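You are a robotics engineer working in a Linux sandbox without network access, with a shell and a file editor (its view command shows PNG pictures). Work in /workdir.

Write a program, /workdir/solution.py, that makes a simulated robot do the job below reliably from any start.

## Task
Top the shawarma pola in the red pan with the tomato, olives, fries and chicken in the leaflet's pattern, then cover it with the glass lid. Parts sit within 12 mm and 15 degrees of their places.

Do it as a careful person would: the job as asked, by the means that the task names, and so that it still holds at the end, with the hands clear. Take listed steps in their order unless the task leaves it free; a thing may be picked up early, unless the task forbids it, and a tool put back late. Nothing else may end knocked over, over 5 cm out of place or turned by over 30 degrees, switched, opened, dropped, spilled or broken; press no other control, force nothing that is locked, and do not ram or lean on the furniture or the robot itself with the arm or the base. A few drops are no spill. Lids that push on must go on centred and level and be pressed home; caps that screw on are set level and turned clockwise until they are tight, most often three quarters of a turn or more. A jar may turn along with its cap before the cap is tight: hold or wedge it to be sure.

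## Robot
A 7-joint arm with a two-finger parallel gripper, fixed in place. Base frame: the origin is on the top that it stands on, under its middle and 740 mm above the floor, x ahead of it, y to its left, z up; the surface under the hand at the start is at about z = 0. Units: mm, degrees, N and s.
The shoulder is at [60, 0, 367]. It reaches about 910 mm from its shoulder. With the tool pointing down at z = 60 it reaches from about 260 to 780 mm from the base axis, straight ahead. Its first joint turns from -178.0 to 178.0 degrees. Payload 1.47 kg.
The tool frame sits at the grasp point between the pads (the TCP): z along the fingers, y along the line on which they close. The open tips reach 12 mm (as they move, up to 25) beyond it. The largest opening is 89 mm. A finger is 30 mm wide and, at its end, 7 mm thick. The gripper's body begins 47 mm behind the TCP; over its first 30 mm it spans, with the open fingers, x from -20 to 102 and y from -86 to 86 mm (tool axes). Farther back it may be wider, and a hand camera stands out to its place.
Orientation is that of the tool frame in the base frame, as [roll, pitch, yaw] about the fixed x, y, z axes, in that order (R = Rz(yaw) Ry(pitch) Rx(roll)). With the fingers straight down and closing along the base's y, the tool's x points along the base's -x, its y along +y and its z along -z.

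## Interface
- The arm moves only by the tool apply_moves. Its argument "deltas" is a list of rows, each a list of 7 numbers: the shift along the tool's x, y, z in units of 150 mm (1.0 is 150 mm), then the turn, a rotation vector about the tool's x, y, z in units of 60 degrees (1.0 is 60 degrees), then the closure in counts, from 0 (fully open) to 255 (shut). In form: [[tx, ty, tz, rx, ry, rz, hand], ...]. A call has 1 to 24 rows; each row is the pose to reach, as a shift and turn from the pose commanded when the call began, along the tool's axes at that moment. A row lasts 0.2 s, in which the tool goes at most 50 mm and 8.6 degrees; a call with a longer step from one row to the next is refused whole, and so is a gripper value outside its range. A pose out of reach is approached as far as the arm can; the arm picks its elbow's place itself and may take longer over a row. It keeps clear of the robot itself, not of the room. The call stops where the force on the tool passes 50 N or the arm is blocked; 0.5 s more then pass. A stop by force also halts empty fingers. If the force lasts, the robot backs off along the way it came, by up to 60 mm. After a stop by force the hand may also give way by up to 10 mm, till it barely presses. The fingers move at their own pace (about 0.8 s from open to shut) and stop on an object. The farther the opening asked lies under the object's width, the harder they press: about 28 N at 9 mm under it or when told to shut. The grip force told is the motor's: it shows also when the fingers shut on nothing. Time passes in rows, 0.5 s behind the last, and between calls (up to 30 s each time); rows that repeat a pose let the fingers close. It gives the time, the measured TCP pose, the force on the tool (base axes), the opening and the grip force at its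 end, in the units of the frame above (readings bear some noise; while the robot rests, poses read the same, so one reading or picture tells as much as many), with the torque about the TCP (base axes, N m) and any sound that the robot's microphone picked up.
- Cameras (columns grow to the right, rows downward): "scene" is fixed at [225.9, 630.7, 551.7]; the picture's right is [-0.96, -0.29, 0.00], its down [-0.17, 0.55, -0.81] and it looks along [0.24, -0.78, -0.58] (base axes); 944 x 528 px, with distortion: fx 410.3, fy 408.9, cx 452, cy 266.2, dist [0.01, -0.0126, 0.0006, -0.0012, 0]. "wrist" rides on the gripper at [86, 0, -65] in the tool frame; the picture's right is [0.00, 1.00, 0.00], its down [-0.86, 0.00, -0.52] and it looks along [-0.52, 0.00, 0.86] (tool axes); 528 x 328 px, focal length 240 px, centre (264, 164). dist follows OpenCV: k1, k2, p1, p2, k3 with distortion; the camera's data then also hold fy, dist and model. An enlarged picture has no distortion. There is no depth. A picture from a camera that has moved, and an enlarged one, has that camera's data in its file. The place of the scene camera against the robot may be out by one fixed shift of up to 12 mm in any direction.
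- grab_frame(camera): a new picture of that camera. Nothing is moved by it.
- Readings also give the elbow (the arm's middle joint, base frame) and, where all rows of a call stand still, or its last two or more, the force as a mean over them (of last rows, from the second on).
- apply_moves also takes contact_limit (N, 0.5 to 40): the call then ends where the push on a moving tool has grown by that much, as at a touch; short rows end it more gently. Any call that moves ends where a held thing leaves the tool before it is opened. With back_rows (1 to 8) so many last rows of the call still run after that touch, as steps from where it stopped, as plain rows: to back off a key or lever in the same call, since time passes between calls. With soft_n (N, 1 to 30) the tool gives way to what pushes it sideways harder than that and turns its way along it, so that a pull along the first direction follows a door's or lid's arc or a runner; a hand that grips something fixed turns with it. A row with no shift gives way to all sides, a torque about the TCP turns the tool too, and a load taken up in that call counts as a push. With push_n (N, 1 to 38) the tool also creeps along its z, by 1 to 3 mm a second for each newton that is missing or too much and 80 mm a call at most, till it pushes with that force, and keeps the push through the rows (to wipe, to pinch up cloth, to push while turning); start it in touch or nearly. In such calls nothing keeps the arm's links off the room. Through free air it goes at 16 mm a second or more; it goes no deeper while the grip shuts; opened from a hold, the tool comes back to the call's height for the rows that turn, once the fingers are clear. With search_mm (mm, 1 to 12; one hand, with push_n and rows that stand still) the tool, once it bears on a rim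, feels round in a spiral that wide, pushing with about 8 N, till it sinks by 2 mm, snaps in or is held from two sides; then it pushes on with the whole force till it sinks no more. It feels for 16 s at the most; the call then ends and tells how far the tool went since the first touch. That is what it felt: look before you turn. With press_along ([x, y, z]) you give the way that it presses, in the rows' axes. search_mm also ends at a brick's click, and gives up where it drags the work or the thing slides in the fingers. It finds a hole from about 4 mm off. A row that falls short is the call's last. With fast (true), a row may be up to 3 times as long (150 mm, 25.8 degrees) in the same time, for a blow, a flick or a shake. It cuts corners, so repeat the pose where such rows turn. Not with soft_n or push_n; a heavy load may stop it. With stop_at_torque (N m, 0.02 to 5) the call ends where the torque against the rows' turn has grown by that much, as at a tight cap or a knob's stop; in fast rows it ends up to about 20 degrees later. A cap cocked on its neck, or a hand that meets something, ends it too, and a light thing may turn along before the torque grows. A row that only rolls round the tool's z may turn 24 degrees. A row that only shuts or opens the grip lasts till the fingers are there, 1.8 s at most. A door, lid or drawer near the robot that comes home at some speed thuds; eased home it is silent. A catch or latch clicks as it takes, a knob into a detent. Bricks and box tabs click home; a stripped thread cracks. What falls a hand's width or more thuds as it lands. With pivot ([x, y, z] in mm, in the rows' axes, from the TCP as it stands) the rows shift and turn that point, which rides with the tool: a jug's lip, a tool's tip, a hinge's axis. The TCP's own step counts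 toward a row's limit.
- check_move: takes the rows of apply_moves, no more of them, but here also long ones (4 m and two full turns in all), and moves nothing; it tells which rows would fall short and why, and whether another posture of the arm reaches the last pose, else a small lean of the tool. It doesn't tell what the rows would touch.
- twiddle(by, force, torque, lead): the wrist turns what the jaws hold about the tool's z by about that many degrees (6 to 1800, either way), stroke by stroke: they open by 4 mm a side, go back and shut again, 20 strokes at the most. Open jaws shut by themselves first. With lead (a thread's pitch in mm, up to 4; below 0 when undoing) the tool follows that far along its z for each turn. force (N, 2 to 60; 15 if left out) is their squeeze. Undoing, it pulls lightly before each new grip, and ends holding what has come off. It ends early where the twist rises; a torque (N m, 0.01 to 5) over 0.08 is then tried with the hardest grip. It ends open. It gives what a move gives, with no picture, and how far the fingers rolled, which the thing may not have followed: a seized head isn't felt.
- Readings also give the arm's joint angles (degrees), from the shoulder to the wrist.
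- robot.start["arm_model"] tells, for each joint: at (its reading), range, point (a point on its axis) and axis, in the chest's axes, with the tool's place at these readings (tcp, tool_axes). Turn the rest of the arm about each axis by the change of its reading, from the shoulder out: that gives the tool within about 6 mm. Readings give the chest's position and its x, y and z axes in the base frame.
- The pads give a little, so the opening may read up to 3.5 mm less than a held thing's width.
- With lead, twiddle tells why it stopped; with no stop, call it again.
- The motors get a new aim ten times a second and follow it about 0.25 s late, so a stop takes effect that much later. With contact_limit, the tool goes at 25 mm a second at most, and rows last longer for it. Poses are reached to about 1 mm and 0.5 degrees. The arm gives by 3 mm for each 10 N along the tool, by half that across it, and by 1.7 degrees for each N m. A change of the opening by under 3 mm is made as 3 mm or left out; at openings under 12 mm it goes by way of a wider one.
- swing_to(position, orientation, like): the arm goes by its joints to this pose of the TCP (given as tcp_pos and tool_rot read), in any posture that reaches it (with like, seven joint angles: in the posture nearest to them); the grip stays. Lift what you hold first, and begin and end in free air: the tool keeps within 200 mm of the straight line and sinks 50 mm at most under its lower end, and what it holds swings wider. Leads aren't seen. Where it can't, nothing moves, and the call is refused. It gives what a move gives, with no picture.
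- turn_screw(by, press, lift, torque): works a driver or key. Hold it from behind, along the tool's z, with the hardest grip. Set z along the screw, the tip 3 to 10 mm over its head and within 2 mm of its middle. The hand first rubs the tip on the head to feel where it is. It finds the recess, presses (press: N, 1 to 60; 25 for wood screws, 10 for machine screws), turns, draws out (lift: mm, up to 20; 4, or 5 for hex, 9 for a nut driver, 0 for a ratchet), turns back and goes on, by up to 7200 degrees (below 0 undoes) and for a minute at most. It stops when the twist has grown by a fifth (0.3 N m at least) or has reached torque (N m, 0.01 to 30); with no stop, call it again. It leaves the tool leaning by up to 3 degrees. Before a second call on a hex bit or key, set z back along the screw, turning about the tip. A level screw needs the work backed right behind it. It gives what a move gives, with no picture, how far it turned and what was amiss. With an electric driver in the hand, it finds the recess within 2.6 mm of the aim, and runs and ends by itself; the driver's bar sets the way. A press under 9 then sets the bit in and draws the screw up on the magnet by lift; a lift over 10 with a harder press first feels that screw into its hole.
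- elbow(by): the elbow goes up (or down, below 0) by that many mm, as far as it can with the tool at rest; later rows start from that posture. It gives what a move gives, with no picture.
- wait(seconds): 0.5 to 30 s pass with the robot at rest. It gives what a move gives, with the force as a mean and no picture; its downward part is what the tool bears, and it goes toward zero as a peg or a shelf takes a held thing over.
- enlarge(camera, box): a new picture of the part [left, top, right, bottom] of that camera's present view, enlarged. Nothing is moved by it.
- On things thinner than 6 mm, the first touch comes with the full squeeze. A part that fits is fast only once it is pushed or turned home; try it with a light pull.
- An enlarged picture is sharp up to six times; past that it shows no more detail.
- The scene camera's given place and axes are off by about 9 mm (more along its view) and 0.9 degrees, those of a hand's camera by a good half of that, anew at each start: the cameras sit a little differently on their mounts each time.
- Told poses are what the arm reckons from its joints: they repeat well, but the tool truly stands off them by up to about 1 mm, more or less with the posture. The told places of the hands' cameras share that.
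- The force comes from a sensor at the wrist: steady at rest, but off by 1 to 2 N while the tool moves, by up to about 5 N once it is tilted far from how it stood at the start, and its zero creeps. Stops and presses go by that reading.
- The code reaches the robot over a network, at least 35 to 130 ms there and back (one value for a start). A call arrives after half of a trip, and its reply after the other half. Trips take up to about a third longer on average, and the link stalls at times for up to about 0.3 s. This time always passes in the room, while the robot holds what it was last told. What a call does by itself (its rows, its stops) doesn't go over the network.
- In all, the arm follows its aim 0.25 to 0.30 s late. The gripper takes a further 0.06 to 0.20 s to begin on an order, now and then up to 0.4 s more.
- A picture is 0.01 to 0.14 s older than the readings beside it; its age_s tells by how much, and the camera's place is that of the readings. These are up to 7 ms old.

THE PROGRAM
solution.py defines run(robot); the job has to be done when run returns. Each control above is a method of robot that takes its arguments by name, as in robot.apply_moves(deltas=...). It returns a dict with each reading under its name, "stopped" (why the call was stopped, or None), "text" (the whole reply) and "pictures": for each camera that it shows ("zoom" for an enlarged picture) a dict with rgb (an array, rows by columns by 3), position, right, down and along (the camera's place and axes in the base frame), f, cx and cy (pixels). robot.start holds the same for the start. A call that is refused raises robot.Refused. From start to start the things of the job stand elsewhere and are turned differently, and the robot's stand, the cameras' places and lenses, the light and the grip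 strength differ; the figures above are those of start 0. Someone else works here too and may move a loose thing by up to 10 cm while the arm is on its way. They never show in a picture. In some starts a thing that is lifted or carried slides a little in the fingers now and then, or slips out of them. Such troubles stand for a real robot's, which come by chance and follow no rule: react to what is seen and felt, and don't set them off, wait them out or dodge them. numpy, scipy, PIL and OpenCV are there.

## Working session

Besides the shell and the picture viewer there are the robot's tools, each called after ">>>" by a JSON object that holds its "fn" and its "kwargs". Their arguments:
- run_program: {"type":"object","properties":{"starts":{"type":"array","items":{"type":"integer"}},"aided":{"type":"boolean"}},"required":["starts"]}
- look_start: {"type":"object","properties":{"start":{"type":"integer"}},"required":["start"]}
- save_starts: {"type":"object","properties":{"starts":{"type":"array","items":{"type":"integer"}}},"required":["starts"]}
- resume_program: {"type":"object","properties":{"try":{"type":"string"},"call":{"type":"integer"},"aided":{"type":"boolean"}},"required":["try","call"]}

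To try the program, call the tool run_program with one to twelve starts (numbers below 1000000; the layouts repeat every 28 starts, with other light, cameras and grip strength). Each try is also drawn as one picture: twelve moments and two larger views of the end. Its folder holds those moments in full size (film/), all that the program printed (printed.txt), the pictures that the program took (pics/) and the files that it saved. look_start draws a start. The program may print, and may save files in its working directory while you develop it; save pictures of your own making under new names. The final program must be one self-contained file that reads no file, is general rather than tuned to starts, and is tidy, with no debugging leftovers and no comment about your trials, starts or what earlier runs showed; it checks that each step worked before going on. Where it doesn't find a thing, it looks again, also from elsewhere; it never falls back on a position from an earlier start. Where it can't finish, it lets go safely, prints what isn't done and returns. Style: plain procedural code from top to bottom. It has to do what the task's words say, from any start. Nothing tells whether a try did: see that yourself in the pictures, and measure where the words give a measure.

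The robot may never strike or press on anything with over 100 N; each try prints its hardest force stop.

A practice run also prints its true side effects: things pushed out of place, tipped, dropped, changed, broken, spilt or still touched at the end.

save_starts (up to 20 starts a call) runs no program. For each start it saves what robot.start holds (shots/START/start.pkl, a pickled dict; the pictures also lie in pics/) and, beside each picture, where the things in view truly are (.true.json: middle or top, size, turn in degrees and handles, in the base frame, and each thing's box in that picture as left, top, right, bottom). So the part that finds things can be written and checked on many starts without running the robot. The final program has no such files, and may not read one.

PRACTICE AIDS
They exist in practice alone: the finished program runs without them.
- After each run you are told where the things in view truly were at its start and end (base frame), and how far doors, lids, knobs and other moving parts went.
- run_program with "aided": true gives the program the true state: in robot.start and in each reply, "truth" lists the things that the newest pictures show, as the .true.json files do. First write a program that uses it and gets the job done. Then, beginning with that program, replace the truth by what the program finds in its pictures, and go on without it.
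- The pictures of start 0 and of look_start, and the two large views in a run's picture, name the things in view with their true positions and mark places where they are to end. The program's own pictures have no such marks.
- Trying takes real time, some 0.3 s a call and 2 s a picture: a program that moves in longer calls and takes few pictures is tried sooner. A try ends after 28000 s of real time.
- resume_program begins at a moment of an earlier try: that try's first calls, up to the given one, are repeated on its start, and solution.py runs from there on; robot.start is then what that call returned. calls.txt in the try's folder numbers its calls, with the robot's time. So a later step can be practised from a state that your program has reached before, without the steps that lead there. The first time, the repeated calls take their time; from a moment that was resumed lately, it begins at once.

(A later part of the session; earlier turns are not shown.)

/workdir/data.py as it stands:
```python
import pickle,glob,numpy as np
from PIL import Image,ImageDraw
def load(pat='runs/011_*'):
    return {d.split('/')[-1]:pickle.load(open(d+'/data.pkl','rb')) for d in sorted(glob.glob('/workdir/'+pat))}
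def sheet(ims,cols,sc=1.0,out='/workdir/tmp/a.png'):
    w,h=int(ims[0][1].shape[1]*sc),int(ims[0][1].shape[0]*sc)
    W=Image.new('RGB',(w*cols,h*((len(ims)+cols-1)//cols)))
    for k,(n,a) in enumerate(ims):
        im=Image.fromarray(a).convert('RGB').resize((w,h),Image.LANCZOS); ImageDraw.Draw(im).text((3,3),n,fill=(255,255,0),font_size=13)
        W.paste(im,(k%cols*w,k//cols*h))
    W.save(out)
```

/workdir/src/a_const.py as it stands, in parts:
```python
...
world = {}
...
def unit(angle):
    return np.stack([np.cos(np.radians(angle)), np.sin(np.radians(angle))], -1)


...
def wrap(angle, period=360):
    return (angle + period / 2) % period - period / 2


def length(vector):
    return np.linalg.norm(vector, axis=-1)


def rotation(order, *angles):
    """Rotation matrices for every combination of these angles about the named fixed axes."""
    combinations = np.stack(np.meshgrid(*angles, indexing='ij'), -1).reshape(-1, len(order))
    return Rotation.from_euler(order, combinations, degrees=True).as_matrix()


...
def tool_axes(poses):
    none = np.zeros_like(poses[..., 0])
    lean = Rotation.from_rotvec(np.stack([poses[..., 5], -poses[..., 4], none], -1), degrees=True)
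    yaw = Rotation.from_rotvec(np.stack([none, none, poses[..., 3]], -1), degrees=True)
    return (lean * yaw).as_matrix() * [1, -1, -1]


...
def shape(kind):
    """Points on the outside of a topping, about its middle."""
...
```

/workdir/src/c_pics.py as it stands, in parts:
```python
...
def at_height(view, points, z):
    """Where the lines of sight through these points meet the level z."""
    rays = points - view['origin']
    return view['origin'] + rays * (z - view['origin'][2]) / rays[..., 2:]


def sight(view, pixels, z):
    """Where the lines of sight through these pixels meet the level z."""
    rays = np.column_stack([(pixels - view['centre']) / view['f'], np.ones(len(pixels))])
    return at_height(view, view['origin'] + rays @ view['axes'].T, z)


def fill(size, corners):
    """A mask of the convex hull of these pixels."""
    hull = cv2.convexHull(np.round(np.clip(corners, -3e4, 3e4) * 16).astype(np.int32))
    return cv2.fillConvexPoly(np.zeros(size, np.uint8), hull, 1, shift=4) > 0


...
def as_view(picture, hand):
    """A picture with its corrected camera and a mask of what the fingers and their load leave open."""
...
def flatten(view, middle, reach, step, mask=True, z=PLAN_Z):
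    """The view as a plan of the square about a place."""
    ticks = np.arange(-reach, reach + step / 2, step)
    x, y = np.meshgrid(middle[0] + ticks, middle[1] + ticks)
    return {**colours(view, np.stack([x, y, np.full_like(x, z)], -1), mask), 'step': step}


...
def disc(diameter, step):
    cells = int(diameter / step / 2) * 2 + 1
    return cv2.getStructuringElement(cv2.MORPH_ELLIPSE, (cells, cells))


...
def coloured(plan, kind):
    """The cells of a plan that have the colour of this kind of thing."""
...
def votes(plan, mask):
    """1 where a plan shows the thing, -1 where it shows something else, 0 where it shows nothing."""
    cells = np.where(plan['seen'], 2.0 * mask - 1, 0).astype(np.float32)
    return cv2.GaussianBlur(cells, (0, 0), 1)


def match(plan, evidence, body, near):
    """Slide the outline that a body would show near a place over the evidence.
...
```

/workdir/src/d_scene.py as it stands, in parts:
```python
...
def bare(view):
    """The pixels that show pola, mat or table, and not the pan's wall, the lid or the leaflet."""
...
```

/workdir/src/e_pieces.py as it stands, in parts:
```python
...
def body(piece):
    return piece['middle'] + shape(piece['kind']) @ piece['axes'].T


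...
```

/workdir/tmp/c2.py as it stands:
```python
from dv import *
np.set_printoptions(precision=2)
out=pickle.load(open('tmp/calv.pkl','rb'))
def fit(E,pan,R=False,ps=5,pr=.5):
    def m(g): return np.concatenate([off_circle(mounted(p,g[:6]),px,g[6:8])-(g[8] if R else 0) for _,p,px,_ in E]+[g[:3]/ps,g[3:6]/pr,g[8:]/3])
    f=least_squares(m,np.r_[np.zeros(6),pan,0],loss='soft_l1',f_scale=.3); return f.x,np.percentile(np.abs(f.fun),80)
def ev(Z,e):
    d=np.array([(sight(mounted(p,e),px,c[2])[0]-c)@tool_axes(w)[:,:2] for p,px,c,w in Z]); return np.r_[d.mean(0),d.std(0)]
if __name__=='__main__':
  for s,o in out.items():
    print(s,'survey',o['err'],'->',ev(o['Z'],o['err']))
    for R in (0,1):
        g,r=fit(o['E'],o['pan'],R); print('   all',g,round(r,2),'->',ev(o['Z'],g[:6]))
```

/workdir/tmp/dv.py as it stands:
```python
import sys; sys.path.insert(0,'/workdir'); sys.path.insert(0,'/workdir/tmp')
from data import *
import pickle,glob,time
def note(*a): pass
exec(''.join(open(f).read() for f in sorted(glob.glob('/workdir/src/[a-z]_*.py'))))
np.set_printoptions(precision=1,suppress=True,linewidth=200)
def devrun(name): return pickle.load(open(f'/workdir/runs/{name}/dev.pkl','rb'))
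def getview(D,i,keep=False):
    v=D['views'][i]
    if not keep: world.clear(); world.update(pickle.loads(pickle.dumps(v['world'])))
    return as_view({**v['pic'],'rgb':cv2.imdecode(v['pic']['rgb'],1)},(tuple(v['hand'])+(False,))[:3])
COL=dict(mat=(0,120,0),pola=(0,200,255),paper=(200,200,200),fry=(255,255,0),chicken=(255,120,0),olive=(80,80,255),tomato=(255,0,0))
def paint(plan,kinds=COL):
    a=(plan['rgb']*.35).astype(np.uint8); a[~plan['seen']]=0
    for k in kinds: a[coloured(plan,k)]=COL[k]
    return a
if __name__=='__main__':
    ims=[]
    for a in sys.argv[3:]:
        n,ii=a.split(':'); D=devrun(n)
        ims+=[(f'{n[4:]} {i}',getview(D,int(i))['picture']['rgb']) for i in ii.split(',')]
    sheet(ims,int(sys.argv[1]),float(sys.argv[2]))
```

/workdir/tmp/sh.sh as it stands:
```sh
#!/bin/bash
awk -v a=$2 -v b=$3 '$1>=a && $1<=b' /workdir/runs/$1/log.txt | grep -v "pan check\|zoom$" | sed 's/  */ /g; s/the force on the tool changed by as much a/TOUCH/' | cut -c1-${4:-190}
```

```bash
cd /workdir; S=tmp/sh.sh; $S 019_start24 72 84 230; $S 019_start24 226 246; echo; $S 019_start24 384 398;  $S 019_start24 586 640; echo; $S 019_start26 124 145 230; $S 019_start26 288 303; echo;  $S 019_start3 428 446
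```

```text
 72.8 c58 view 17 [ 571.1 -231.4 107.9 0. 0. 0.1] 
 72.8 c59 examine olive [ 581.6 -194.3 19.5] 0.0 tilt 90.0 share 0.08
 72.8 c59 truth err [ 75.6 -149.3 -15.5] yaw 23.0 err -23.0 tilt 0
 76.4 c62 view 19 [344. 115.7 111.9 -0.1 0.1 -0.1] 
 76.4 c63 examine olive [388.5 119.6 15. ] 0.0 tilt 0.0 share 0.8
 79.8 c65 move stopped in row 11: the arm was blocked (arm near the robot's to [328.4 69.8 108. 60. 20.5 5.5] off [20.6 0.3 -0.3 -0.8 -0.6 -0. ] F [0.4, 0.3, 0.1] J [-14.0, 3.8, 27.7, 177.9, 2.8, -21.9, -48.7]
 79.8 c65 truth err [ 0.5 -1.4 0. ] yaw 171.0 err 9.0 tilt 0
 79.8 c65 misfit olive 3 23.8
 79.8 c66 plan 2.2 grasp [388.5 119.6 36.2 45. 0. 0. ] 30 drop [584.4 -88.2 56.9 46. 0. 0. ]
 227.8 c184 view 49 [ 240.3 -132.1 110.8 30.1 0.1 -0.1] 
 227.8 c185 examine fry [ 282.9 -106.1 16. ] 90.0 tilt 0.0 share 0.85
 227.8 c185 truth err [1.9 0.9 0. ] yaw -89.0 err -1.0 tilt 0
 227.8 c185 misfit fry 4 28.03
 227.8 c186 plan 32.5 grasp [ 282.9 -101.1 36.5 90. 0. 0. ] 18 drop [622.5 -80.7 57.2 -29. 0. 0. ]
 236.3 c188 move stopped in row 7: TOUCH to [ 282.9 -101.1 36.5 90. 0. 0. ] off [ 0.3 -0.6 2.6 0. -0.4 0. ] F [-0.5, 0.2, 1.4] J [-23.3, 15.6, -2.3, 170.3, -4.5, -5.5, -111.0]
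 236.3 c188 MISSED
 239.5 c192 view 51 [ 294.9 -266.6 111.5 90. -0.2 0.1] 
 239.5 c193 examine fry [ 294.6 -216.5 16. ] 123.0 tilt 0.0 share 0.8
 244.9 c196 view 53 [ 239.5 -212.1 108.9 -30.1 7.6 12.8] 
 244.9 c197 two views [ 297.1 -220.3 17.6] 121.4 tilt 21.88 [ 0.2 -0.3 0.9] share 0.74
 244.9 c197 truth err [ 1.1 -0.3 1.6] yaw -60.0 err 1.4 tilt 19
 244.9 c197 misfit fry 0 29.68
 244.9 c198 plan 14.0 grasp [ 294.5 -216.1 36.4 -58.6 0. 0. ] 23 drop [557.3 30.8 61. -89. 0.2 -10. ]

 389.6 c302 gripped 22.1 21.5
 391.2 c303 move stopped in row 4: the held thing left the tool; the commande to [353.6 -45.5 108. 0. 0. 0.1] off [ 0.2 0. 0.3 0.3 0.2 -0.1] F [-0.1, 0.0, -0.3] J [30.0, -1.1, -39.3, 164.2, 
 391.2 c303 LOST [353.8 -45.5 108.3 0.3 0.2 0. ]
 392.7 c306 view 82 [320.5 -45.5 184.9 0.3 0.1 -0.2] 
 394.1 c309 view 83 [304. -45.6 112. -0.3 -0.1 0.3] 
 394.1 c310 examine chicken [353.4 -46.4 17.8] 0.0 tilt 0.0 share 0.87
 394.1 c310 truth err [ 1.4 -0.4 -0.2] yaw -180.0 err 0.0 tilt 0
 394.1 c310 misfit chicken 4 24.44
 394.1 c311 plan 15.5 grasp [353.4 -46.4 35.9 0. 0. 0. ] 34 drop [644.4 -43.9 58.4 -89. 7. 0.1]
 589.0 c468 view 124 [834.1 2.1 204.2 0.1 14.7 -0.1] 
 591.4 c471 view 125 [791.8 0.4 122.6 -0. 45.2 0.3] 
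 591.4 c471 lid [907.8 0.8 10. ] [909.2 0.8 10. ]
 591.4 c471 lid levels 12 0.21 10 1.4 [907.8 0.8 70. ] [909.2 0.8 70. ]
 591.4 c471 lid at [908.2 0.8 10. ] [349.6 46.1]
 596.4 c475 lid gripped [898.5 0.8 75.1 0.1 40. 0. ] 37.5 27.9
 603.3 c478 view 126 [549.3 -45.4 149. -0. 40.1 0.4] 
 603.3 c478 held knob 0.67 [558. -45.9 144. ] [559. -45.4 59. ]
 607.9 c480 move stopped in row 16: the force on the tool changed by as much to [550. -44.9 109.1 0.1 40. 0. ] off [-0.2 -0.4 14.8 0.1 -0.1 -0.1] F [-0.1, 0.2, -3.7] J [-13.3, 27.6, 4.3, 149
 607.9 c480 seated [549.8 -45.3 123.9 0.1 39.9 -0.1] [-0.2 -0.4 -0.2 0.1 -0.1 -0.1] 37.5
 612.5 c485 view 127 [521.2 -45.3 268. 0. 0. -0.1] 
 614.4 c488 view 128 [463. -45.1 201.7 -0.1 30. 0.1] 
 614.4 c488 lid [560. -45.4 59. ] None
 616.4 c490 home [ -6. -10. -0. 139. -0. 51. -6.]
 620.3 c493 view 129 [804.7 -44.3 206.7 0.2 15. 0.1] 
 620.3 c493 lid None None
 621.6 c496 view 130 [802.7 44.3 203.9 -0.1 15.2 -0. ] 
 621.6 c496 lid None None
 624.0 c499 view 131 [ 804.1 -134.8 204.3 -0.1 15.2 -0. ] 
 624.0 c499 lid None None
 625.4 c502 view 132 [740.3 -46.7 219.6 -0.1 0. 0. ] 
 625.4 c502 lid None None
 626.8 c505 view 133 [741.2 44.7 219.1 -0.2 -0.1 0. ] 
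 626.8 c505 lid None None
 628.7 c508 view 134 [ 742.1 -134.4 220. 0.4 -0.1 -0. ] 
 628.7 c508 lid None None
 630.8 c511 view 135 [521.1 -45.3 269.3 0.4 0. -0.1] 
 633.3 c514 view 136 [462.3 -46.2 200.6 -0.6 29.7 -0.3] 
 633.3 c514 lid [560.7 -45.4 59. ] None
 633.3 c514 lid at None None
 635.6 c517 home [ -7. -10. 1. 139. 0. 50. -7.]
 635.6 c517 real 3543.07 cpu 55.84

 126.2 c104 view 31 [225.8 134.3 106.2 -89.6 0.4 -15.3] 
 126.2 c105 examine olive [226.8 62.7 15. ] 0.0 tilt 0.0 share 0.86
 126.2 c105 truth err [-3.2 -1.3 0. ] yaw 80.0 err -80.0 tilt 0
 126.2 c105 misfit olive 2 27.99
 126.2 c106 plan 3.8 grasp [226.8 62.7 36.2 -75. 0. 0. ] 30 drop [526.8 -88.2 56.9 -74.5 0. 0. ]
 132.9 c108 move stopped in row 2: the arm was blocked (arm near the robot's to [226.8 62.7 36.2 -75. 0. 0. ] off [ 0.3 0. 32.2 -0.3 -0.5 -0. ] F [0.0, 0.3, -0.1] J [65.2, 1.1, -64.4, 180.7, -53.8, -1.2, 130.0]
 132.9 c108 MISSED
 136.9 c111 home [ -5. -10. -1. 139. -0. 51. -6.]
 143.4 c114 view 33 [197.9 170.8 107.2 -89.9 0.3 -15.4] 
 143.4 c115 examine olive [197.1 98.4 15. ] 0.0 tilt 0.0 share 0.83
 143.4 c115 truth err [-32.9 34.4 0. ] yaw 80.0 err -80.0 tilt 0
 143.4 c115 misfit olive 2 31.57
 143.4 c116 plan 4.5 grasp [197.1 98.4 36.2 -15. 0. 0. ] 30 drop [526.8 -88.2 56.9 -14.5 0. 0. ]
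 295.2 c223 gripped 11.6 20.6
 299.3 c227 view 62 [551. 28.3 107.4 -89.5 -0.1 -0.1] 
 302.1 c228 move stopped in row 4: TOUCH to [550.8 28.3 57.1 -89.5 0. 0. ] off [-0.5 0.1 9.2 0.1 -0. -0. ] F [-0.7, -0.4, 0.3] J [11.1, 31.9, -7.2, 122.8, 8.7, 25.7, 86.5]
 302.1 c228 lowered 9.2 11.6 19.9
 302.1 c228 BLOCKED

 438.2 c315 gripped 13.4 0.1
 439.5 c316 MISSED
 444.4 c320 view 83 [263.2 69.3 111.7 -60. 0.3 -0.1] 
 444.4 c321 examine chicken [287.1 24.7 17.8] 96.0 tilt 0.0 share 0.87
 444.4 c321 truth err [ 1.1 -0.3 -0.2] yaw 96.0 err 0.0 tilt 0
 444.4 c321 misfit chicken 4 30.05
 444.4 c322 plan 21.6 grasp [289.6 25. 38.7 -84. -7. -0.7] 34 drop [638.5 -44. 59.8 -89.5 7. 0.1]
```

```bash
cd /workdir; grep -H "as much" runs/019_*/log.txt | grep -v " 109.1 " | sed 's/  */ /g; s/.*start//; s/.log.txt//; s/the force on the tool changed by as much//; s/ J .*//; s/move stopped in//' | cut -c1-150; cat > tmp/v2.py <<'E'
from dv import *
ims=[]
D=devrun('019_start24')
for i in (127,128):
    v=getview(D,i); p=flatten(v,np.array([560,-45]),100,.7,z=119); ims+=[(str(i),p['rgb'].astype(np.uint8)),('',paint(p,[])+coloured(p,'knob')[...,None]*np.uint8(120))]
D=devrun('019_start1'); v=getview(D,123); p=flatten(v,at_height(v,np.array([510,-120,38.]),20),45,.32,bare(v)); ims+=[('123',p['rgb'].astype(np.uint8)),('',paint(p,['chicken']))]
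sheet(ims,6,1)
E
python3 tmp/v2.py
```

```text
1: 50.4 c34  row 6:  a to [554.2 -44.4 55.5 15. 0. 0. ] off [-0.1 -0.2 -0.3 0.2 0.1 0.1] F [0.1, -0.1, 0.0]
1: 386.9 c314  row 6:  a to [491. -80.9 57.1 30. 0. 0. ] off [ 0.2 0.9 -0.6 0.2 0.4 -0. ] F [-0.4, -0.1, 0.9]
1: 509.2 c411  row 6:  a to [511.4 29.6 59.7 28.8 -3.4 6.1] off [ 0.4 -0.3 1.5 0.1 -0.1 0.1] F [-0.6, -0.3, 0.5]
1: 578.8 c466  row 6:  a to [ 517.3 -119.5 58.7 -18. -2.2 -6.7] off [ 1.1 0.4 2. -0. 0.3 0.1] F [-0.7, 0.1, 0.6]
1: 596.1 c481  row 6:  a to [ 507.6 -114.7 58.7 -42. -4.7 -5.2] off [ 0.8 1. 2.1 -0.2 -0.4 -0. ] F [-0.8, -0.1, 0.9]
1: 604.1 c487  row 6:  a to [ 507.7 -115.8 59.4 -30. -3.5 -6.1] off [0.5 0. 1.6 0.1 0.2 0.1] F [-0.4, -0.1, 0.5]
2: 222.8 c171  row 6:  a to [ 579. -139.1 56.9 -14.5 0. 0. ] off [ 0.4 0.2 -0.1 0.1 -0.2 0.1] F [-0.1, 0.3, 0.6]
2: 416.6 c318  row 6:  a to [514.7 -60.4 60.6 18. 7.3 9.7] off [-0.1 0.3 5.2 0.3 0.2 -0.3] F [-0.5, 0.2, 2.3]
2: 424.3 c322  row 7:  a to [334.2 12.2 39.2 15. -9.7 -2.6] off [1.4 0.6 0.2 0.1 0.1 0.1] F [0.0, 0.1, 0.1]
2: 481.0 c364  row 6:  a to [516.4 -59.4 62.1 16.8 17.1 12.5] off [ 0.6 -0.6 2.8 -0.1 0.2 -0.1] F [-0.6, 0.3, 1.7]
2: 541.1 c415  row 6:  a to [ 615.9 -133.1 57.1 -29.5 0. 0. ] off [ 0.2 -1.2 3.7 -0.2 0.2 0.2] F [-0.3, 0.0, 0.6]
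2: 636.7 c487  row 4:  a to [548.7 -13.4 60.7 91.1 7.2 -9.9] off [-0.6 1.9 10.1 0.3 -0. -0.1] F [-0.6, 0.8, 1.2]
2: 690.3 c525  row 4:  a to [553.1 -31.1 73.3 90. -0. -20. ] off [0.5 2.6 7.3 0.1 0.5 0.4] F [-0.5, 0.5, 0.2]
2: 723.9 c547  row 3:  a to [550.5 -41.4 74.5 -88.7 7.4 -19.8] off [-0.8 2.4 8.7 0. 0.1 -0.1] F [-0.4, 0.5, 0.7]
2: 732.7 c551  row 7:  a to [ 342. -166.2 37.1 0. 0. 0. ] off [ 0. -1.7 2.1 0.1 0.1 -0.1] F [-0.2, 0.2, 0.7]
24: 66.8 c49  row 6:  a to [508.7 -46.2 56.9 -14. 0. 0. ] off [-0.4 0.1 0. 0.3 0.2 0. ] F [0.0, 0.0, 0.4]
24: 236.3 c188  row 7:  a to [ 282.9 -101.1 36.5 90. 0. 0. ] off [ 0.3 -0.6 2.6 0. -0.4 0. ] F [-0.5, 0.2, 1.4]
24: 369.6 c288  row 6:  a to [ 496.1 -83. 57.1 -149. 0. 0. ] off [-0.3 -0.8 -0.4 -0.2 0.2 -0.1] F [-0.3, -0.2, 0.0]
24: 473.3 c369  row 6:  a to [599.2 28.9 58.7 -36. 4.1 5.7] off [-0.4 0.3 1.8 0.1 0.1 0. ] F [-0.6, 0.2, 0.8]
24: 481.0 c375  row 6:  a to [600.1 29.4 59.4 -29. 3.4 6.1] off [-0.1 -0.6 0.9 0.2 0.2 0. ] F [-0.5, 0.0, 0.4]
24: 507.7 c395  row 6:  a to [ 517.3 -120.1 59.7 -30.2 -3.5 -6. ] off [ 0.4 0.4 1.7 0.1 -0.1 -0.2] F [-0.2, 0.2, 0.3]
26: 302.1 c228  row 4:  a to [550.8 28.3 57.1 -89.5 0. 0. ] off [-0.5 0.1 9.2 0.1 -0. -0. ] F [-0.7, -0.4, 0.3]
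26: 310.0 c232  row 5:  a to [ 335. -153.8 37.1 0. 0. 0. ] off [ 0.1 -0.2 9.3 0.5 -0.1 -0.2] F [-0.5, 0.3, 0.1]
3: 218.6 c159  row 6:  a to [527.7 -1.7 56.9 -29.5 0. 0. ] off [ 0.4 -0.3 -0.8 0.1 0.2 -0. ] F [0.4, -0.2, 0.0]
3: 582.2 c414  row 6:  a to [509.8 28.9 59.7 31.7 -3.7 6. ] off [-0.2 0. 1.5 0.2 -0.1 0.1] F [0.7, 0.2, 0.5]
3: 618.5 c440  row 6:  a to [467.7 -45.6 59.9 89.9 -7. 0. ] off [-0.4 -0.8 2.8 -0.4 0.1 0.1] F [0.5, -0.1, 0.7]
5: 435.6 c390  row 6:  a to [570.7 15.7 59.2 -58.3 -7.9 12.8] off [ 0.9 0.1 4.4 -0.2 -0. -0. ] F [-0.6, -1.3, 0.9]
```

View /workdir/tmp/a.png

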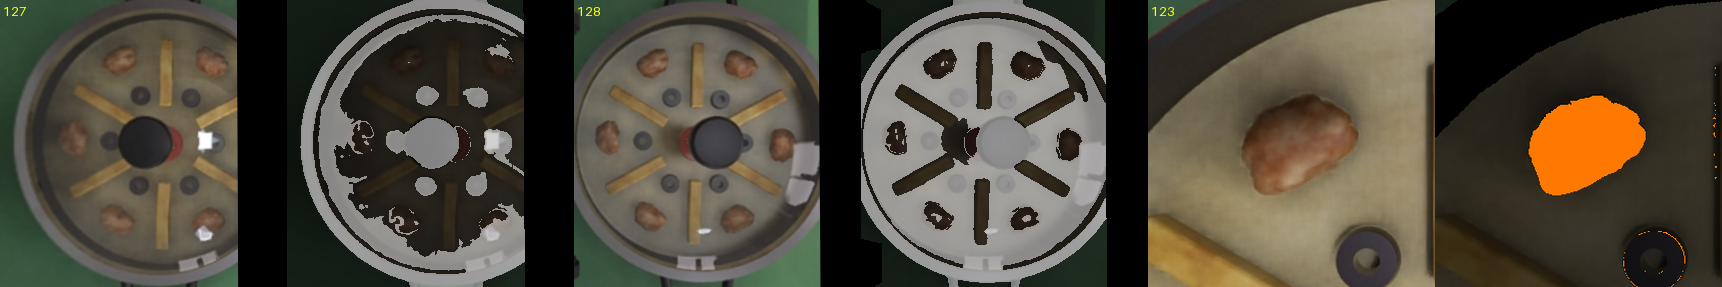

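```bash
cd /workdir; cat > tmp/ch1.py <<'E'
from dv import *
out=pickle.load(open('tmp/calv.pkl','rb'))
import c2
S=[]
for s in (1,2,3,5,6,13,24,26):
    D=devrun(f'019_start{s}'); g=c2.fit(out[s]['E'],out[s]['pan'],1)[0]
    for i,v in enumerate(D['views']):
        if v['pic']['f']<300: continue
        getview(D,i); world['camera error']=g[:6]; vv=getview(D,i,True); c=sight(vv,np.array([[vv['rgb'].shape[1]/2,vv['rgb'].shape[0]/2]]),28)[0]
        T=[t for t in v['truth'] if t['name'][0]=='c' and length(np.array(t['centre'][:2])-c[:2])<14]
        if T: S.append(dict(s=s,i=i,t=T[0],pic=v['pic'],hand=v['hand'],world=pickle.loads(pickle.dumps(world))))
pickle.dump(S,open('tmp/chz.pkl','wb')); print(len(S),sorted(x['t']['tilt'] for x in S)[-12:], S[0]['t'])
E
python3 tmp/ch1.py; cat > tmp/ch2.py <<'E'
from dv import *
S=pickle.load(open('tmp/chz.pkl','rb'))
def cview(x):
    world.clear(); world.update(x['world']); return as_view({**x['pic'],'rgb':cv2.imdecode(x['pic']['rgb'],1)},x['hand'])
if __name__=='__main__':
    ims=[]; M=[]
    for x in S:
        v=cview(x); t=x['t']; c=np.array(t['centre']); p=flatten(v,c,45,.25,bare(v),z=c[2]); m=ndimage.binary_opening(coloured(p,'chicken'),disc(3,.25))
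        L=ndimage.label(m)[0]; m=L==L[180,180]; cy,cx=ndimage.center_of_mass(m)
        A=cv2.getRotationMatrix2D((cx,cy),t['yaw'],1); A[:,2]+=[90-cx,70-cy]
        rgb=cv2.warpAffine(p['rgb'],A,(180,140))[::-1].astype(np.uint8).copy(); mm=cv2.warpAffine(m.astype(np.float32),A,(180,140))[::-1]
        cv2.drawContours(rgb,cv2.findContours((mm>.5).astype(np.uint8),0,1)[0],-1,(0,255,255),1)
        ray=v['origin']-c; off=np.degrees(np.arccos(ray[2]/length(ray))); ims.append((f"{x['s']}.{x['i']} t{t['tilt']} v{off:.0f}",rgb))
        if t['tilt']<8: M.append(mm)
    M=np.array(M); pickle.dump(M,open('tmp/chM.pkl','wb'))
    ims=[a for a in ims if ' t0 ' not in a[0]][:10]+ims[::3][:39]+[('mean',np.dstack([M.mean(0)*255]*3).astype(np.uint8))]
    sheet(ims,10,1)
E
python3 tmp/ch2.py
```

```text
87 [0, 0, 0, 0, 0, 30, 30, 33, 33, 180, 180, 180] {'name': 'chicken piece', 'centre': [394.0, -30.0, 18.0], 'size': [34.0, 23.0, 16.0], 'yaw': -172.0, 'tilt': 0, 'foot_top_z': [10.0, 26.0]}
```

View /workdir/tmp/a.png

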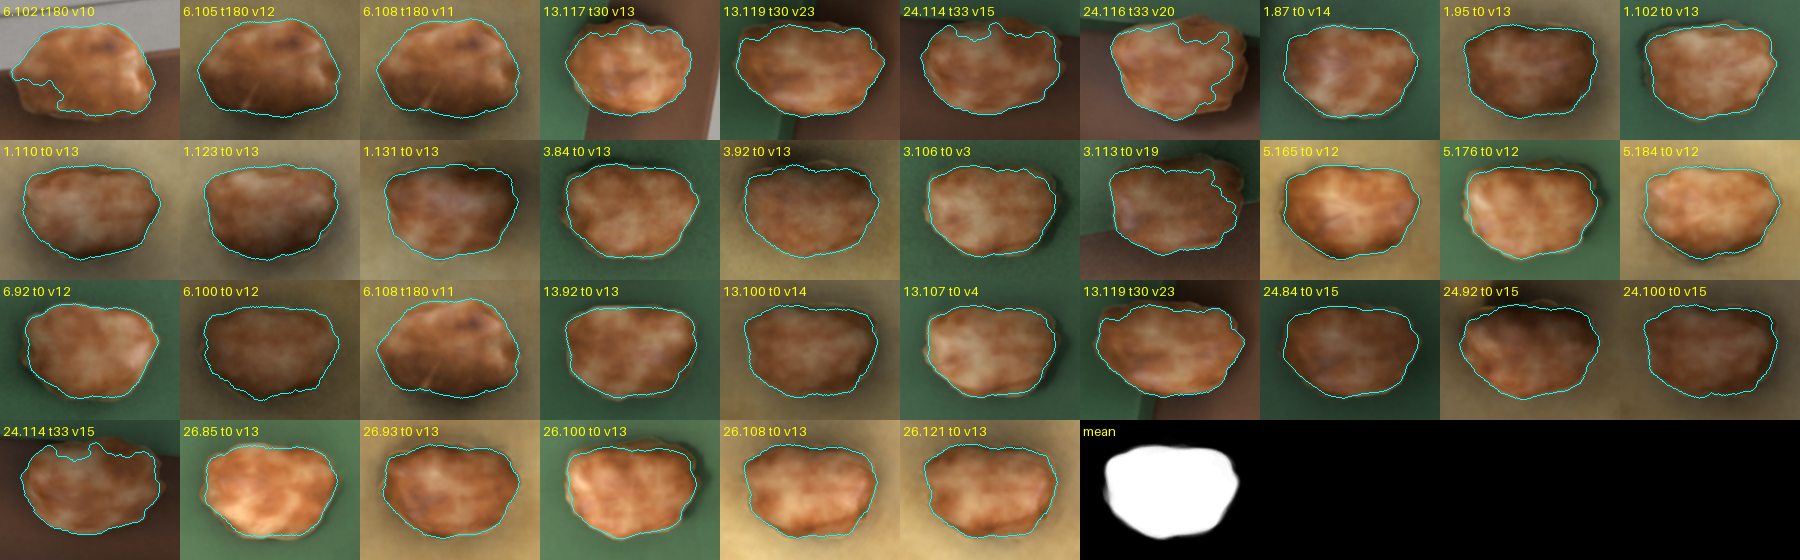

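```bash
cd /workdir; cat > tmp/ch3.py <<'E'
from ch2 import *
ims=[]
for x in [x for x in S if x['t']['tilt']==180]+[x for x in S if x['s']==6 and x['t']['tilt']==0][:5]:
    v=cview(x); t=x['t']; c=np.array(t['centre']); p=flatten(v,c,40,.1,z=c[2])
    A=cv2.getRotationMatrix2D((400,400),t['yaw'],1); A[:,2]+=[220-400,170-400]
    rgb=np.clip(cv2.warpAffine(p['rgb'],A,(440,340))[::-1]*1.25,0,255).astype(np.uint8).copy(); ims.append((f"{x['i']} {t['centre']} y{t['yaw']} t{t['tilt']}",rgb))
sheet(ims,4,1)
E
python3 tmp/ch3.py
```

```text
(no output)
```

View /workdir/tmp/a.png

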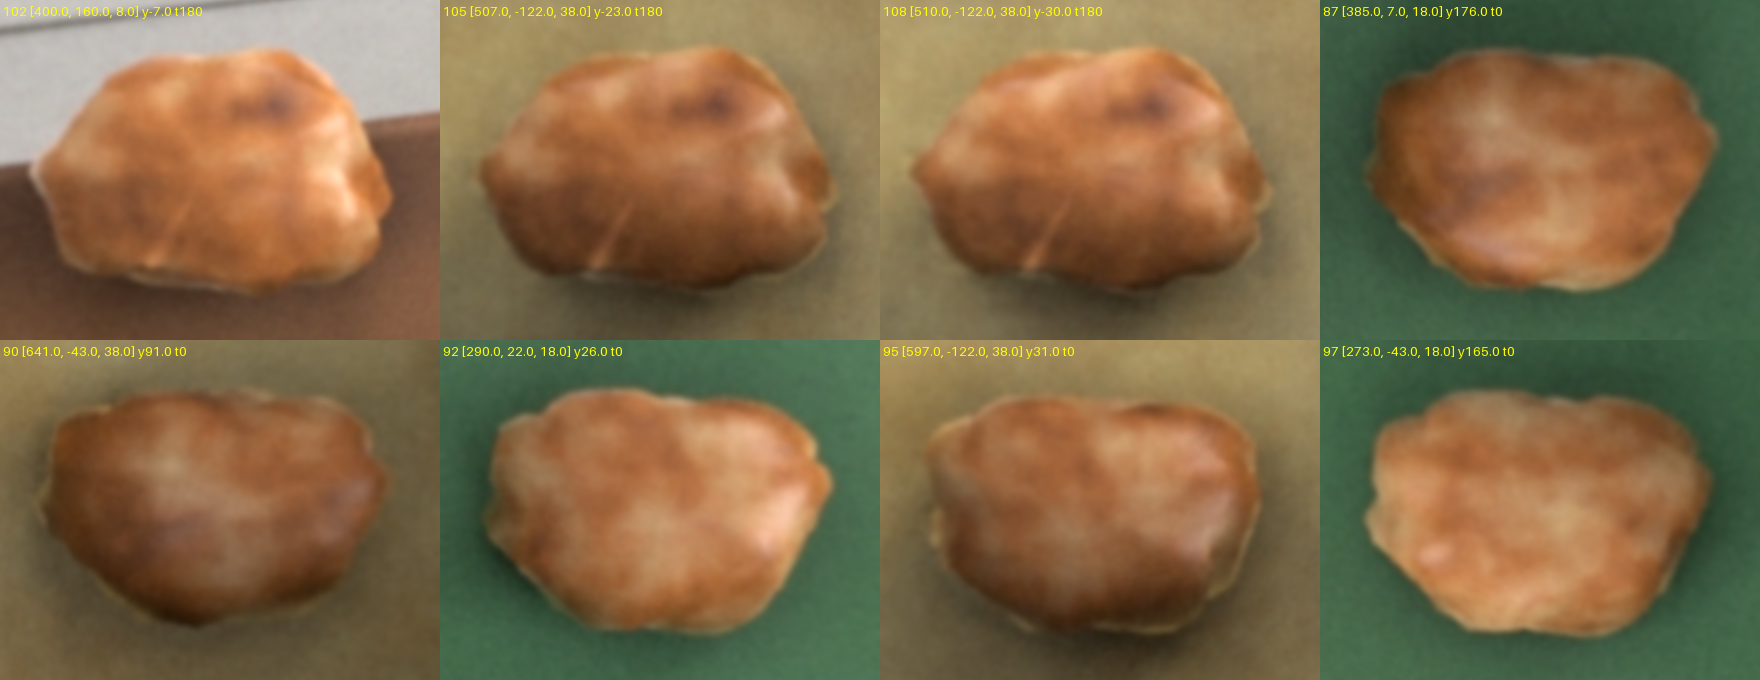

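```bash
cd /workdir; cat > tmp/ch4.py <<'E'
from ch2 import *
import dv
M=pickle.load(open('tmp/chM.pkl','rb')).mean(0)
ang=np.arange(0,360,10); r=np.arange(0,20,.05)
c=np.array([90,69.]); ys,xs=np.nonzero(M>.5); c=np.array([(xs.min()+xs.max())/2,(ys.min()+ys.max())/2]); print(c,(xs.max()-xs.min())/4,(ys.max()-ys.min())/4)
R=np.array([r[(ndimage.map_coordinates(M,[c[1]-4*r*np.sin(np.radians(a)),c[0]+4*r*np.cos(np.radians(a))],order=1)>.5).sum()] for a in ang])
P=R[:,None]*unit(ang); poly=cv2.approxPolyDP(cv2.convexHull(P.astype(np.float32)),.22,True)[:,0]; print(poly.round(1).tolist())
SG=[]
for x in S:
    v=cview(x); t=x['t']; p={'kind':'chicken','middle':np.array(t['centre']),'axes':rotation('z',t['yaw'])[0]}
    plan=flatten(v,at_height(v,p['middle'],20),35,.5,bare(v)); plan0=flatten(v,at_height(v,p['middle'],20),60,.5,bare(v)); m=ndimage.binary_opening(coloured(plan0,'chicken'),disc(3,.5))[50:-50,50:-50]
    ar=fill(m.shape,(at_height(v,body(p),20)[:,:2]-plan['points'][0,0,:2])/.5); SG.append((plan,votes(plan,m&(ndimage.distance_transform_edt(~ar)<20)),p['middle'],t,x['s'],x['i']))
def test(pts,step=3):
    rows=[]
    for plan,ev,c,t,s,i in SG:
        if 8<t['tilt']<170: continue
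        sc=np.array([[match(plan,ev,(pts*[1,f,f])@A.T,c)[0] for A in rotation('z',t['yaw']+np.arange(0,360,step))] for f in (1,-1)])
        sc=ndimage.gaussian_filter1d(sc,1,axis=1,mode='wrap'); n=sc.shape[1]; d=wrap(np.arange(n)*step); near=np.abs(d)<90
        rows.append((s,i,t['tilt'],wrap(d[sc[0].argmax()],180),sc[0,near].max()-sc[0,~near].max(),sc[0].max()-sc[1].max()))
    rows=np.array(rows,float); u=rows[rows[:,2]==0]
    print('yaw err mean/std/max',u[:,3].mean().round(1),u[:,3].std().round(1),np.abs(u[:,3]).max(),'head margin pct',np.percentile(u[:,4],[0,3,10,50]),'flip margin',np.percentile(u[:,5],[0,3,10,50]),'flipped',rows[rows[:,2]>0][:,3:].tolist()); return rows
if __name__=='__main__':
    test(shape('chicken'))
    for k in (1,1.03):
        pts=np.vstack([np.column_stack([k*poly*np.sqrt(1-z*z),np.full(len(poly),8*z)]) for z in (-.97,-.75,-.4,0,.4,.75,.97)]); rows=test(pts)
    print(rows[np.argsort(rows[:,4])[:6]])
E
time python3 tmp/ch4.py
```

```text
[91. 72.] 33.0 23.0
[[16.700000762939453, 2.9000000953674316], [14.399999618530273, 8.300000190734863], [12.100000381469727, 10.100000381469727], [9.199999809265137, 10.899999618530273], [-4.300000190734863, 11.699999809265137], [-6.599999904632568, 11.5], [-9.199999809265137, 11.0], [-14.899999618530273, 8.600000381469727], [-16.5, 6.0], [-15.699999809265137, -2.799999952316284], [-14.300000190734863, -5.199999809265137], [-10.199999809265137, -8.5], [-6.199999809265137, -10.800000190734863], [-2.0, -11.600000381469727], [8.300000190734863, -9.800000190734863], [10.5, -8.800000190734863], [12.199999809265137, -7.0], [16.0, 0.0]]
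yaw err mean/std/max -0.3 2.4 9.0 head margin pct [0. 0. 0. 0.] flip margin [0. 0. 0. 0.] flipped [[-12.0, 0.0, 0.0], [3.0, 0.0, 0.0], [0.0, 0.0, 0.0]]
yaw err mean/std/max -0.2 1.7 6.0 head margin pct [26.1 49.3 54.8 76.1] flip margin [ 1.4  5.4  7.6 13.3] flipped [[-12.0, -39.987945556640625, 8.03216552734375], [-3.0, -60.746337890625, 5.10028076171875], [-3.0, -66.3310546875, 10.6954345703125]]
yaw err mean/std/max -0.1 1.8 3.0 head margin pct [16.4 32.7 41.6 64.4] flip margin [1.3 2.9 4.5 9.2] flipped [[-9.0, -39.38006591796875, 4.961151123046875], [0.0, -75.54217529296875, 9.3316650390625], [-3.0, -79.63104248046875, 13.9693603515625]]
[[  6.  108.  180.   -3.  -79.6  14. ]
 [  6.  105.  180.    0.  -75.5   9.3]
 [  6.  102.  180.   -9.  -39.4   5. ]
 [  3.  113.    0.   -3.   16.4   1.3]
 [  3.  106.    0.   -3.   30.5   3.9]
 [ 24.  102.    0.   -3.   30.9   5.2]]
real	1m28.795s
user	1m28.673s
sys	0m0.308s
```

```bash
cd /workdir; cat > tmp/k1.py <<'E'
from dv import *
R=[]
for s in (1,2,3,5,6,13,24,26):
    for t,target,off,J,F,w,el in devrun(f'019_start{s}')['moves']: R.append(np.r_[target+off,J,el,s,t])
R=np.array(R); P=R[:,:6]; J=R[:,6:13]; el=R[:,13:16]; z=tool_axes(P)[:,:,2]
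best=[]
for L in range(150,420,10):
    d=length(P[:,:3]-L*z-[60,0,367]); c=np.polyfit(d,J[:,3],3); best.append((np.std(J[:,3]-np.polyval(c,d)),L,c))
e,L,c=min(best,key=lambda b:b[0]); print('L',L,'resid',e)
W=P[:,:3]-L*z-[60,0,367]; d=length(W)
for lo in range(120,330,15):
    m=(d>=lo)&(d<lo+15)
    if m.any(): print(lo,m.sum(),'j4',J[m,3].min().round(),J[m,3].max().round(),'elbow x min',el[m,0].min())
print('elbow x min',el[:,0].min(),R[el[:,0].argmin()].round())
print('|j3|,|j5| pct',np.percentile(np.abs(J[:,2]),[50,90,99,100]),np.percentile(np.abs(J[:,4]),[50,90,99,100]),'j7',np.abs(J[:,6]).max(),'elbow y',el[:,1].min(),el[:,1].max(),'z',el[:,2].min())
print('d max',d.max(),'j4 min',J[:,3].min())
E
python3 tmp/k1.py; python3 - <<'E'
import re,glob
for f in sorted(glob.glob('/workdir/runs/019_*/log.txt')):
    print(f.split('_')[1][:8],[ (m[1],m[2][:3],re.sub(r'\s+',' ',m[3])) for m in re.finditer(r'([\d.]+) c\d+ examine (\w+) \[([^\]]*)\].*share (-?[\d.]+)',open(f).read()) if float(m[4])<.4])
E
```

```text
L 220 resid 3.980389515601199
165 3 j4 181.0 181.0 elbow x min 11.0
180 40 j4 172.0 181.0 elbow x min -18.1
195 67 j4 172.0 181.0 elbow x min -14.2
210 115 j4 157.0 181.0 elbow x min -67.1
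225 84 j4 158.0 178.0 elbow x min -24.0
240 75 j4 163.0 175.0 elbow x min 20.0
255 57 j4 162.0 172.0 elbow x min -54.0
270 59 j4 155.0 170.0 elbow x min -33.1
285 80 j4 155.0 167.0 elbow x min -13.0
300 67 j4 146.0 164.0 elbow x min 11.0
315 75 j4 140.0 161.0 elbow x min 3.9
elbow x min -67.1 [ 219. -140.   97.    3.   -0.    0.   17.  -32.  -84.  174.  -74.   33.    3.  -67.  -94.  619.    1.  347.]
|j3|,|j5| pct [ 16.4 109.7 142.4 155.5] [ 14.6  61.3 111.4 149.7] j7 175.6 elbow y -232.0 268.2 z 350.1
d max 720.7975488515249 j4 min 34.7
start1/l [('198.5', 'oli', '245.8 -89. 19.5')]
start13/ [('64.3', 'oli', '837.1 -23.3 19.5'), ('88.4', 'oli', ' 686.9 -192.5 19.5'), ('143.8', 'oli', '834.4 -19.7 19.5'), ('177.2', 'oli', '453.9 26.3 39.5'), ('246.6', 'fry', '417.7 -65.1 16. ')]
start2/l [('151.4', 'oli', ' 575.7 -245. 19.5'), ('380.3', 'oli', ' 471.8 -331.2 9.5'), ('485.7', 'oli', ' 575. -249.7 19.5')]
start24/ [('72.8', 'oli', ' 581.6 -194.3 19.5')]
start26/ [('96.8', 'oli', ' 573. -193.9 19.5'), ('122.0', 'oli', ' 672.7 -212.1 9.5')]
start3/l [('84.0', 'oli', ' 442.7 -274.7 9.5'), ('524.1', 'chi', '393.3 202.2 7.8')]
start5/l [('32.5', 'tom', '763.4 81. 15. '), ('61.0', 'tom', '731.6 128.4 15. '), ('90.3', 'tom', '773.9 75.8 15. '), ('118.3', 'tom', '708.8 71.9 15. '), ('146.9', 'tom', '731.2 128.2 15. '), ('175.0', 'tom', '688.1 72.2 15. '), ('684.7', 'chi', ' 565.6 -182.9 17.8'), ('688.5', 'chi', '283.6 159.9 7.8')]
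start6/l [('178.9', 'oli', '183.7 -62.8 19.5'), ('514.2', 'chi', '404. 204. 7.8'), ('516.4', 'chi', '230.6 161.7 7.8')]
```

```bash
cd /workdir; cat >> tmp/k1.py <<'E'
print('low elbows');  m=el[:,2]<480
for s in (1,2,3,5,6,13,24,26):
    k=m&(R[:,16]==s); print(s,k.sum(),R[k,17].round()[:12])
print(R[el[:,2].argmin()].round()); print(R[np.abs(el[:,1]).argmax()].round())
off=P[:,:2]-[60,0]; r=length(off); ow=(P[:,4:]*off).sum(1)/r
m=(r<290)&(J[:,3]>165)
A=np.column_stack([np.ones(m.sum()),r[m],np.minimum(P[m,2],130),np.maximum(P[m,2]-130,0),ow[m],np.abs(J[m,4])]); c=np.linalg.lstsq(A,J[m,3],rcond=None)[0]; print(c.round(3).tolist(),np.std(A@c-J[m,3]))
print(np.column_stack([r,ow,P[:,2:4],J,R[:,16:]])[J[:,3]>179].round()[::3])
E
python3 tmp/k1.py | tail -n +16
```

```text
low elbows
1 14 [ 30.  38.  42.  43.  45. 509. 510. 679. 683. 685. 686. 709.]
2 7 [ 72. 123. 124. 566. 569. 570. 572.]
3 13 [ 33.  43.  47.  48.  50. 190. 193. 195. 196. 636. 640. 642.]
5 9 [ 32.  61.  90. 118. 147. 175. 197. 223. 226.]
6 8 [ 54.  63.  67.  68.  69. 593. 596. 598.]
13 7 [ 37.  38.  64. 578. 582. 585. 586.]
24 13 [ 31.  37.  38.  58.  60. 307. 310. 311. 312. 589. 593. 595.]
26 7 [ 32.  39.  41. 675. 680. 682. 683.]
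[898.   0.  75.   0.  40.  -0.  -0.  83.   0.  42.  -1.  14.   0. 357.  -1. 350.  24. 595.]
[552.  -6. 109. -89.   0. -20.  76.  79. -78. 117.  68.  62.  56. 181. 268. 414.   2. 566.]
[216.434, -0.195, 0.062, -0.064, 0.835, -0.111] 1.0697878202040867
[[ 168.    0.   77.  -90.   65.   -9.  -70.  181.  -76.    9.  161.    1.  155.]
 [ 186.    0.   86.  -90.   64.  -11.  -51.  181.  -56.   11.  159.    1.  206.]
 [ 186.   -0.   85.  -30.   64.  -11.  -50.  181.  -55.   10.   99.    1.  223.]
 [ 215.    0.  112.    0.  -42.  -18.  -25.  179.  -23.   19.  -44.    1.  371.]
 [ 142.  -10.   76.   -0.   53.  -26.  -89.  180.  -62.   29.   30.    1.  538.]
 [ 206.    0.   94.   75.   -0.  -11.   18.  181.   18.   10.  -76.    2.  233.]
 [ 168.   -0.   78.  -90.   41.  -11.  -70.  181.  -75.   11.  136.    2.  303.]
 [ 142.  -10.   76.   15.   73.  -24.  -83.  180.  -66.   31.   42.    2.  411.]
 [ 167.   -0.   77.  -60.   72.  -12.  -77.  180.  -78.   12.  133.    3.  148.]
 [ 141.   -8.   75.   -0.   83.  -24.  -86.  181.  -64.   26.   64.    3.  240.]
 [ 217.    0.   99.    3.  -33.  -11.   -9.  179.   -8.   12.  -37.    3.  352.]
 [ 215.    0.  112.  -60.   28.  -18.  -15.  180.  -15.   18.   88.    3.  444.]
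 [ 151.  -10.   75.   -6.   20.  -10.  -51.  181.  -39.   19.   15.    3.  570.]
 [ 166.    0.   77.  -45.   66.  -10.  -70.  181.  -76.   10.  117.    5.  395.]
 [ 180.    0.   83.    3.    7.  -13.  -67.  180.  -68.   13.    6.    5.  526.]
 [ 206.   -0.  113.   60.  -12.  -20.  -20.  181.  -22.   20.  -70.    5.  724.]
 [ 209.    0.  111.   60.   22.  -19.    5.  181.    5.   17.  -39.    5.  750.]
 [ 167.   -0.   79.   45.   76.  -26.  -87.  180.  -86.   26.   31.    6.  190.]
 [ 206.    0.   94.  -45.   27.  -12.   16.  181.   17.   10.   72.    6.  221.]
 [ 218.    0.   99.    3.  -33.  -11.   -9.  179.   -8.   12.  -37.    6.  323.]
 [ 217.    0.   99.  -18.   -8.  -11.   -5.  180.   -3.   12.    8.    6.  452.]
 [ 141.  -10.   75.   -0.   54.  -29.  -92.  179.  -67.   32.   32.    6.  567.]
 [ 201.   -0.   93.    3.  135.   12. -149.  181.   32.   11.  -49.   13.  311.]
 [ 210.   -0.   96.    3.  -32.  -11.  -12.  180.  -13.   12.  -34.   13.  348.]
 [ 145.   -9.   75.   -6.   53.  -23.  -88.  180.  -60.   25.   34.   13.  518.]
 [ 168.    0.   79.  -90.   63.  -11.  -69.  181.  -74.   10.  157.   24.  129.]
 [ 184.   -0.   84.  -30.   77.  -15.  -71.  180.  -68.   15.  104.   24.  159.]
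 [ 209.   -0.  112.   30.  -27.  -21.  -40.  179.  -38.   22.  -59.   24.  292.]
 [ 158.  -10.   75.   -9.   -0.   -8.  -23.  181.  -20.   16.    6.   24.  497.]
 [ 158.  -10.   75.   -9.    8.   -8.  -35.  181.  -25.   17.    8.   24.  502.]
 [ 178.   -0.   68.  -75.   65.    1.  -64.  181.  -54.   -1.  130.   26.  133.]
 [ 169.    0.   80.  -15.   74.  -11.  -68.  181.  -74.   10.   96.   26.  155.]
 [ 216.    0.  113.   90.  -38.  -18.   -6.  180.   -6.   17. -128.   26.  343.]
 [ 209.   -0.   95.    3.  -55.  -12.   24.  180.   23.   12.  -58.   26.  373.]
 [ 205.   -0.  113.   60.  -12.  -21.  -22.  181.  -23.   20.  -72.   26.  473.]
 [ 219.    0.  112.  -90.   13.  -17.    4.  179.    5.   17.  103.   26.  499.]
 [ 172.    0.   81.   -0.   18.  -12.  -66.  181.  -72.   12.   23.   26.  532.]]
```

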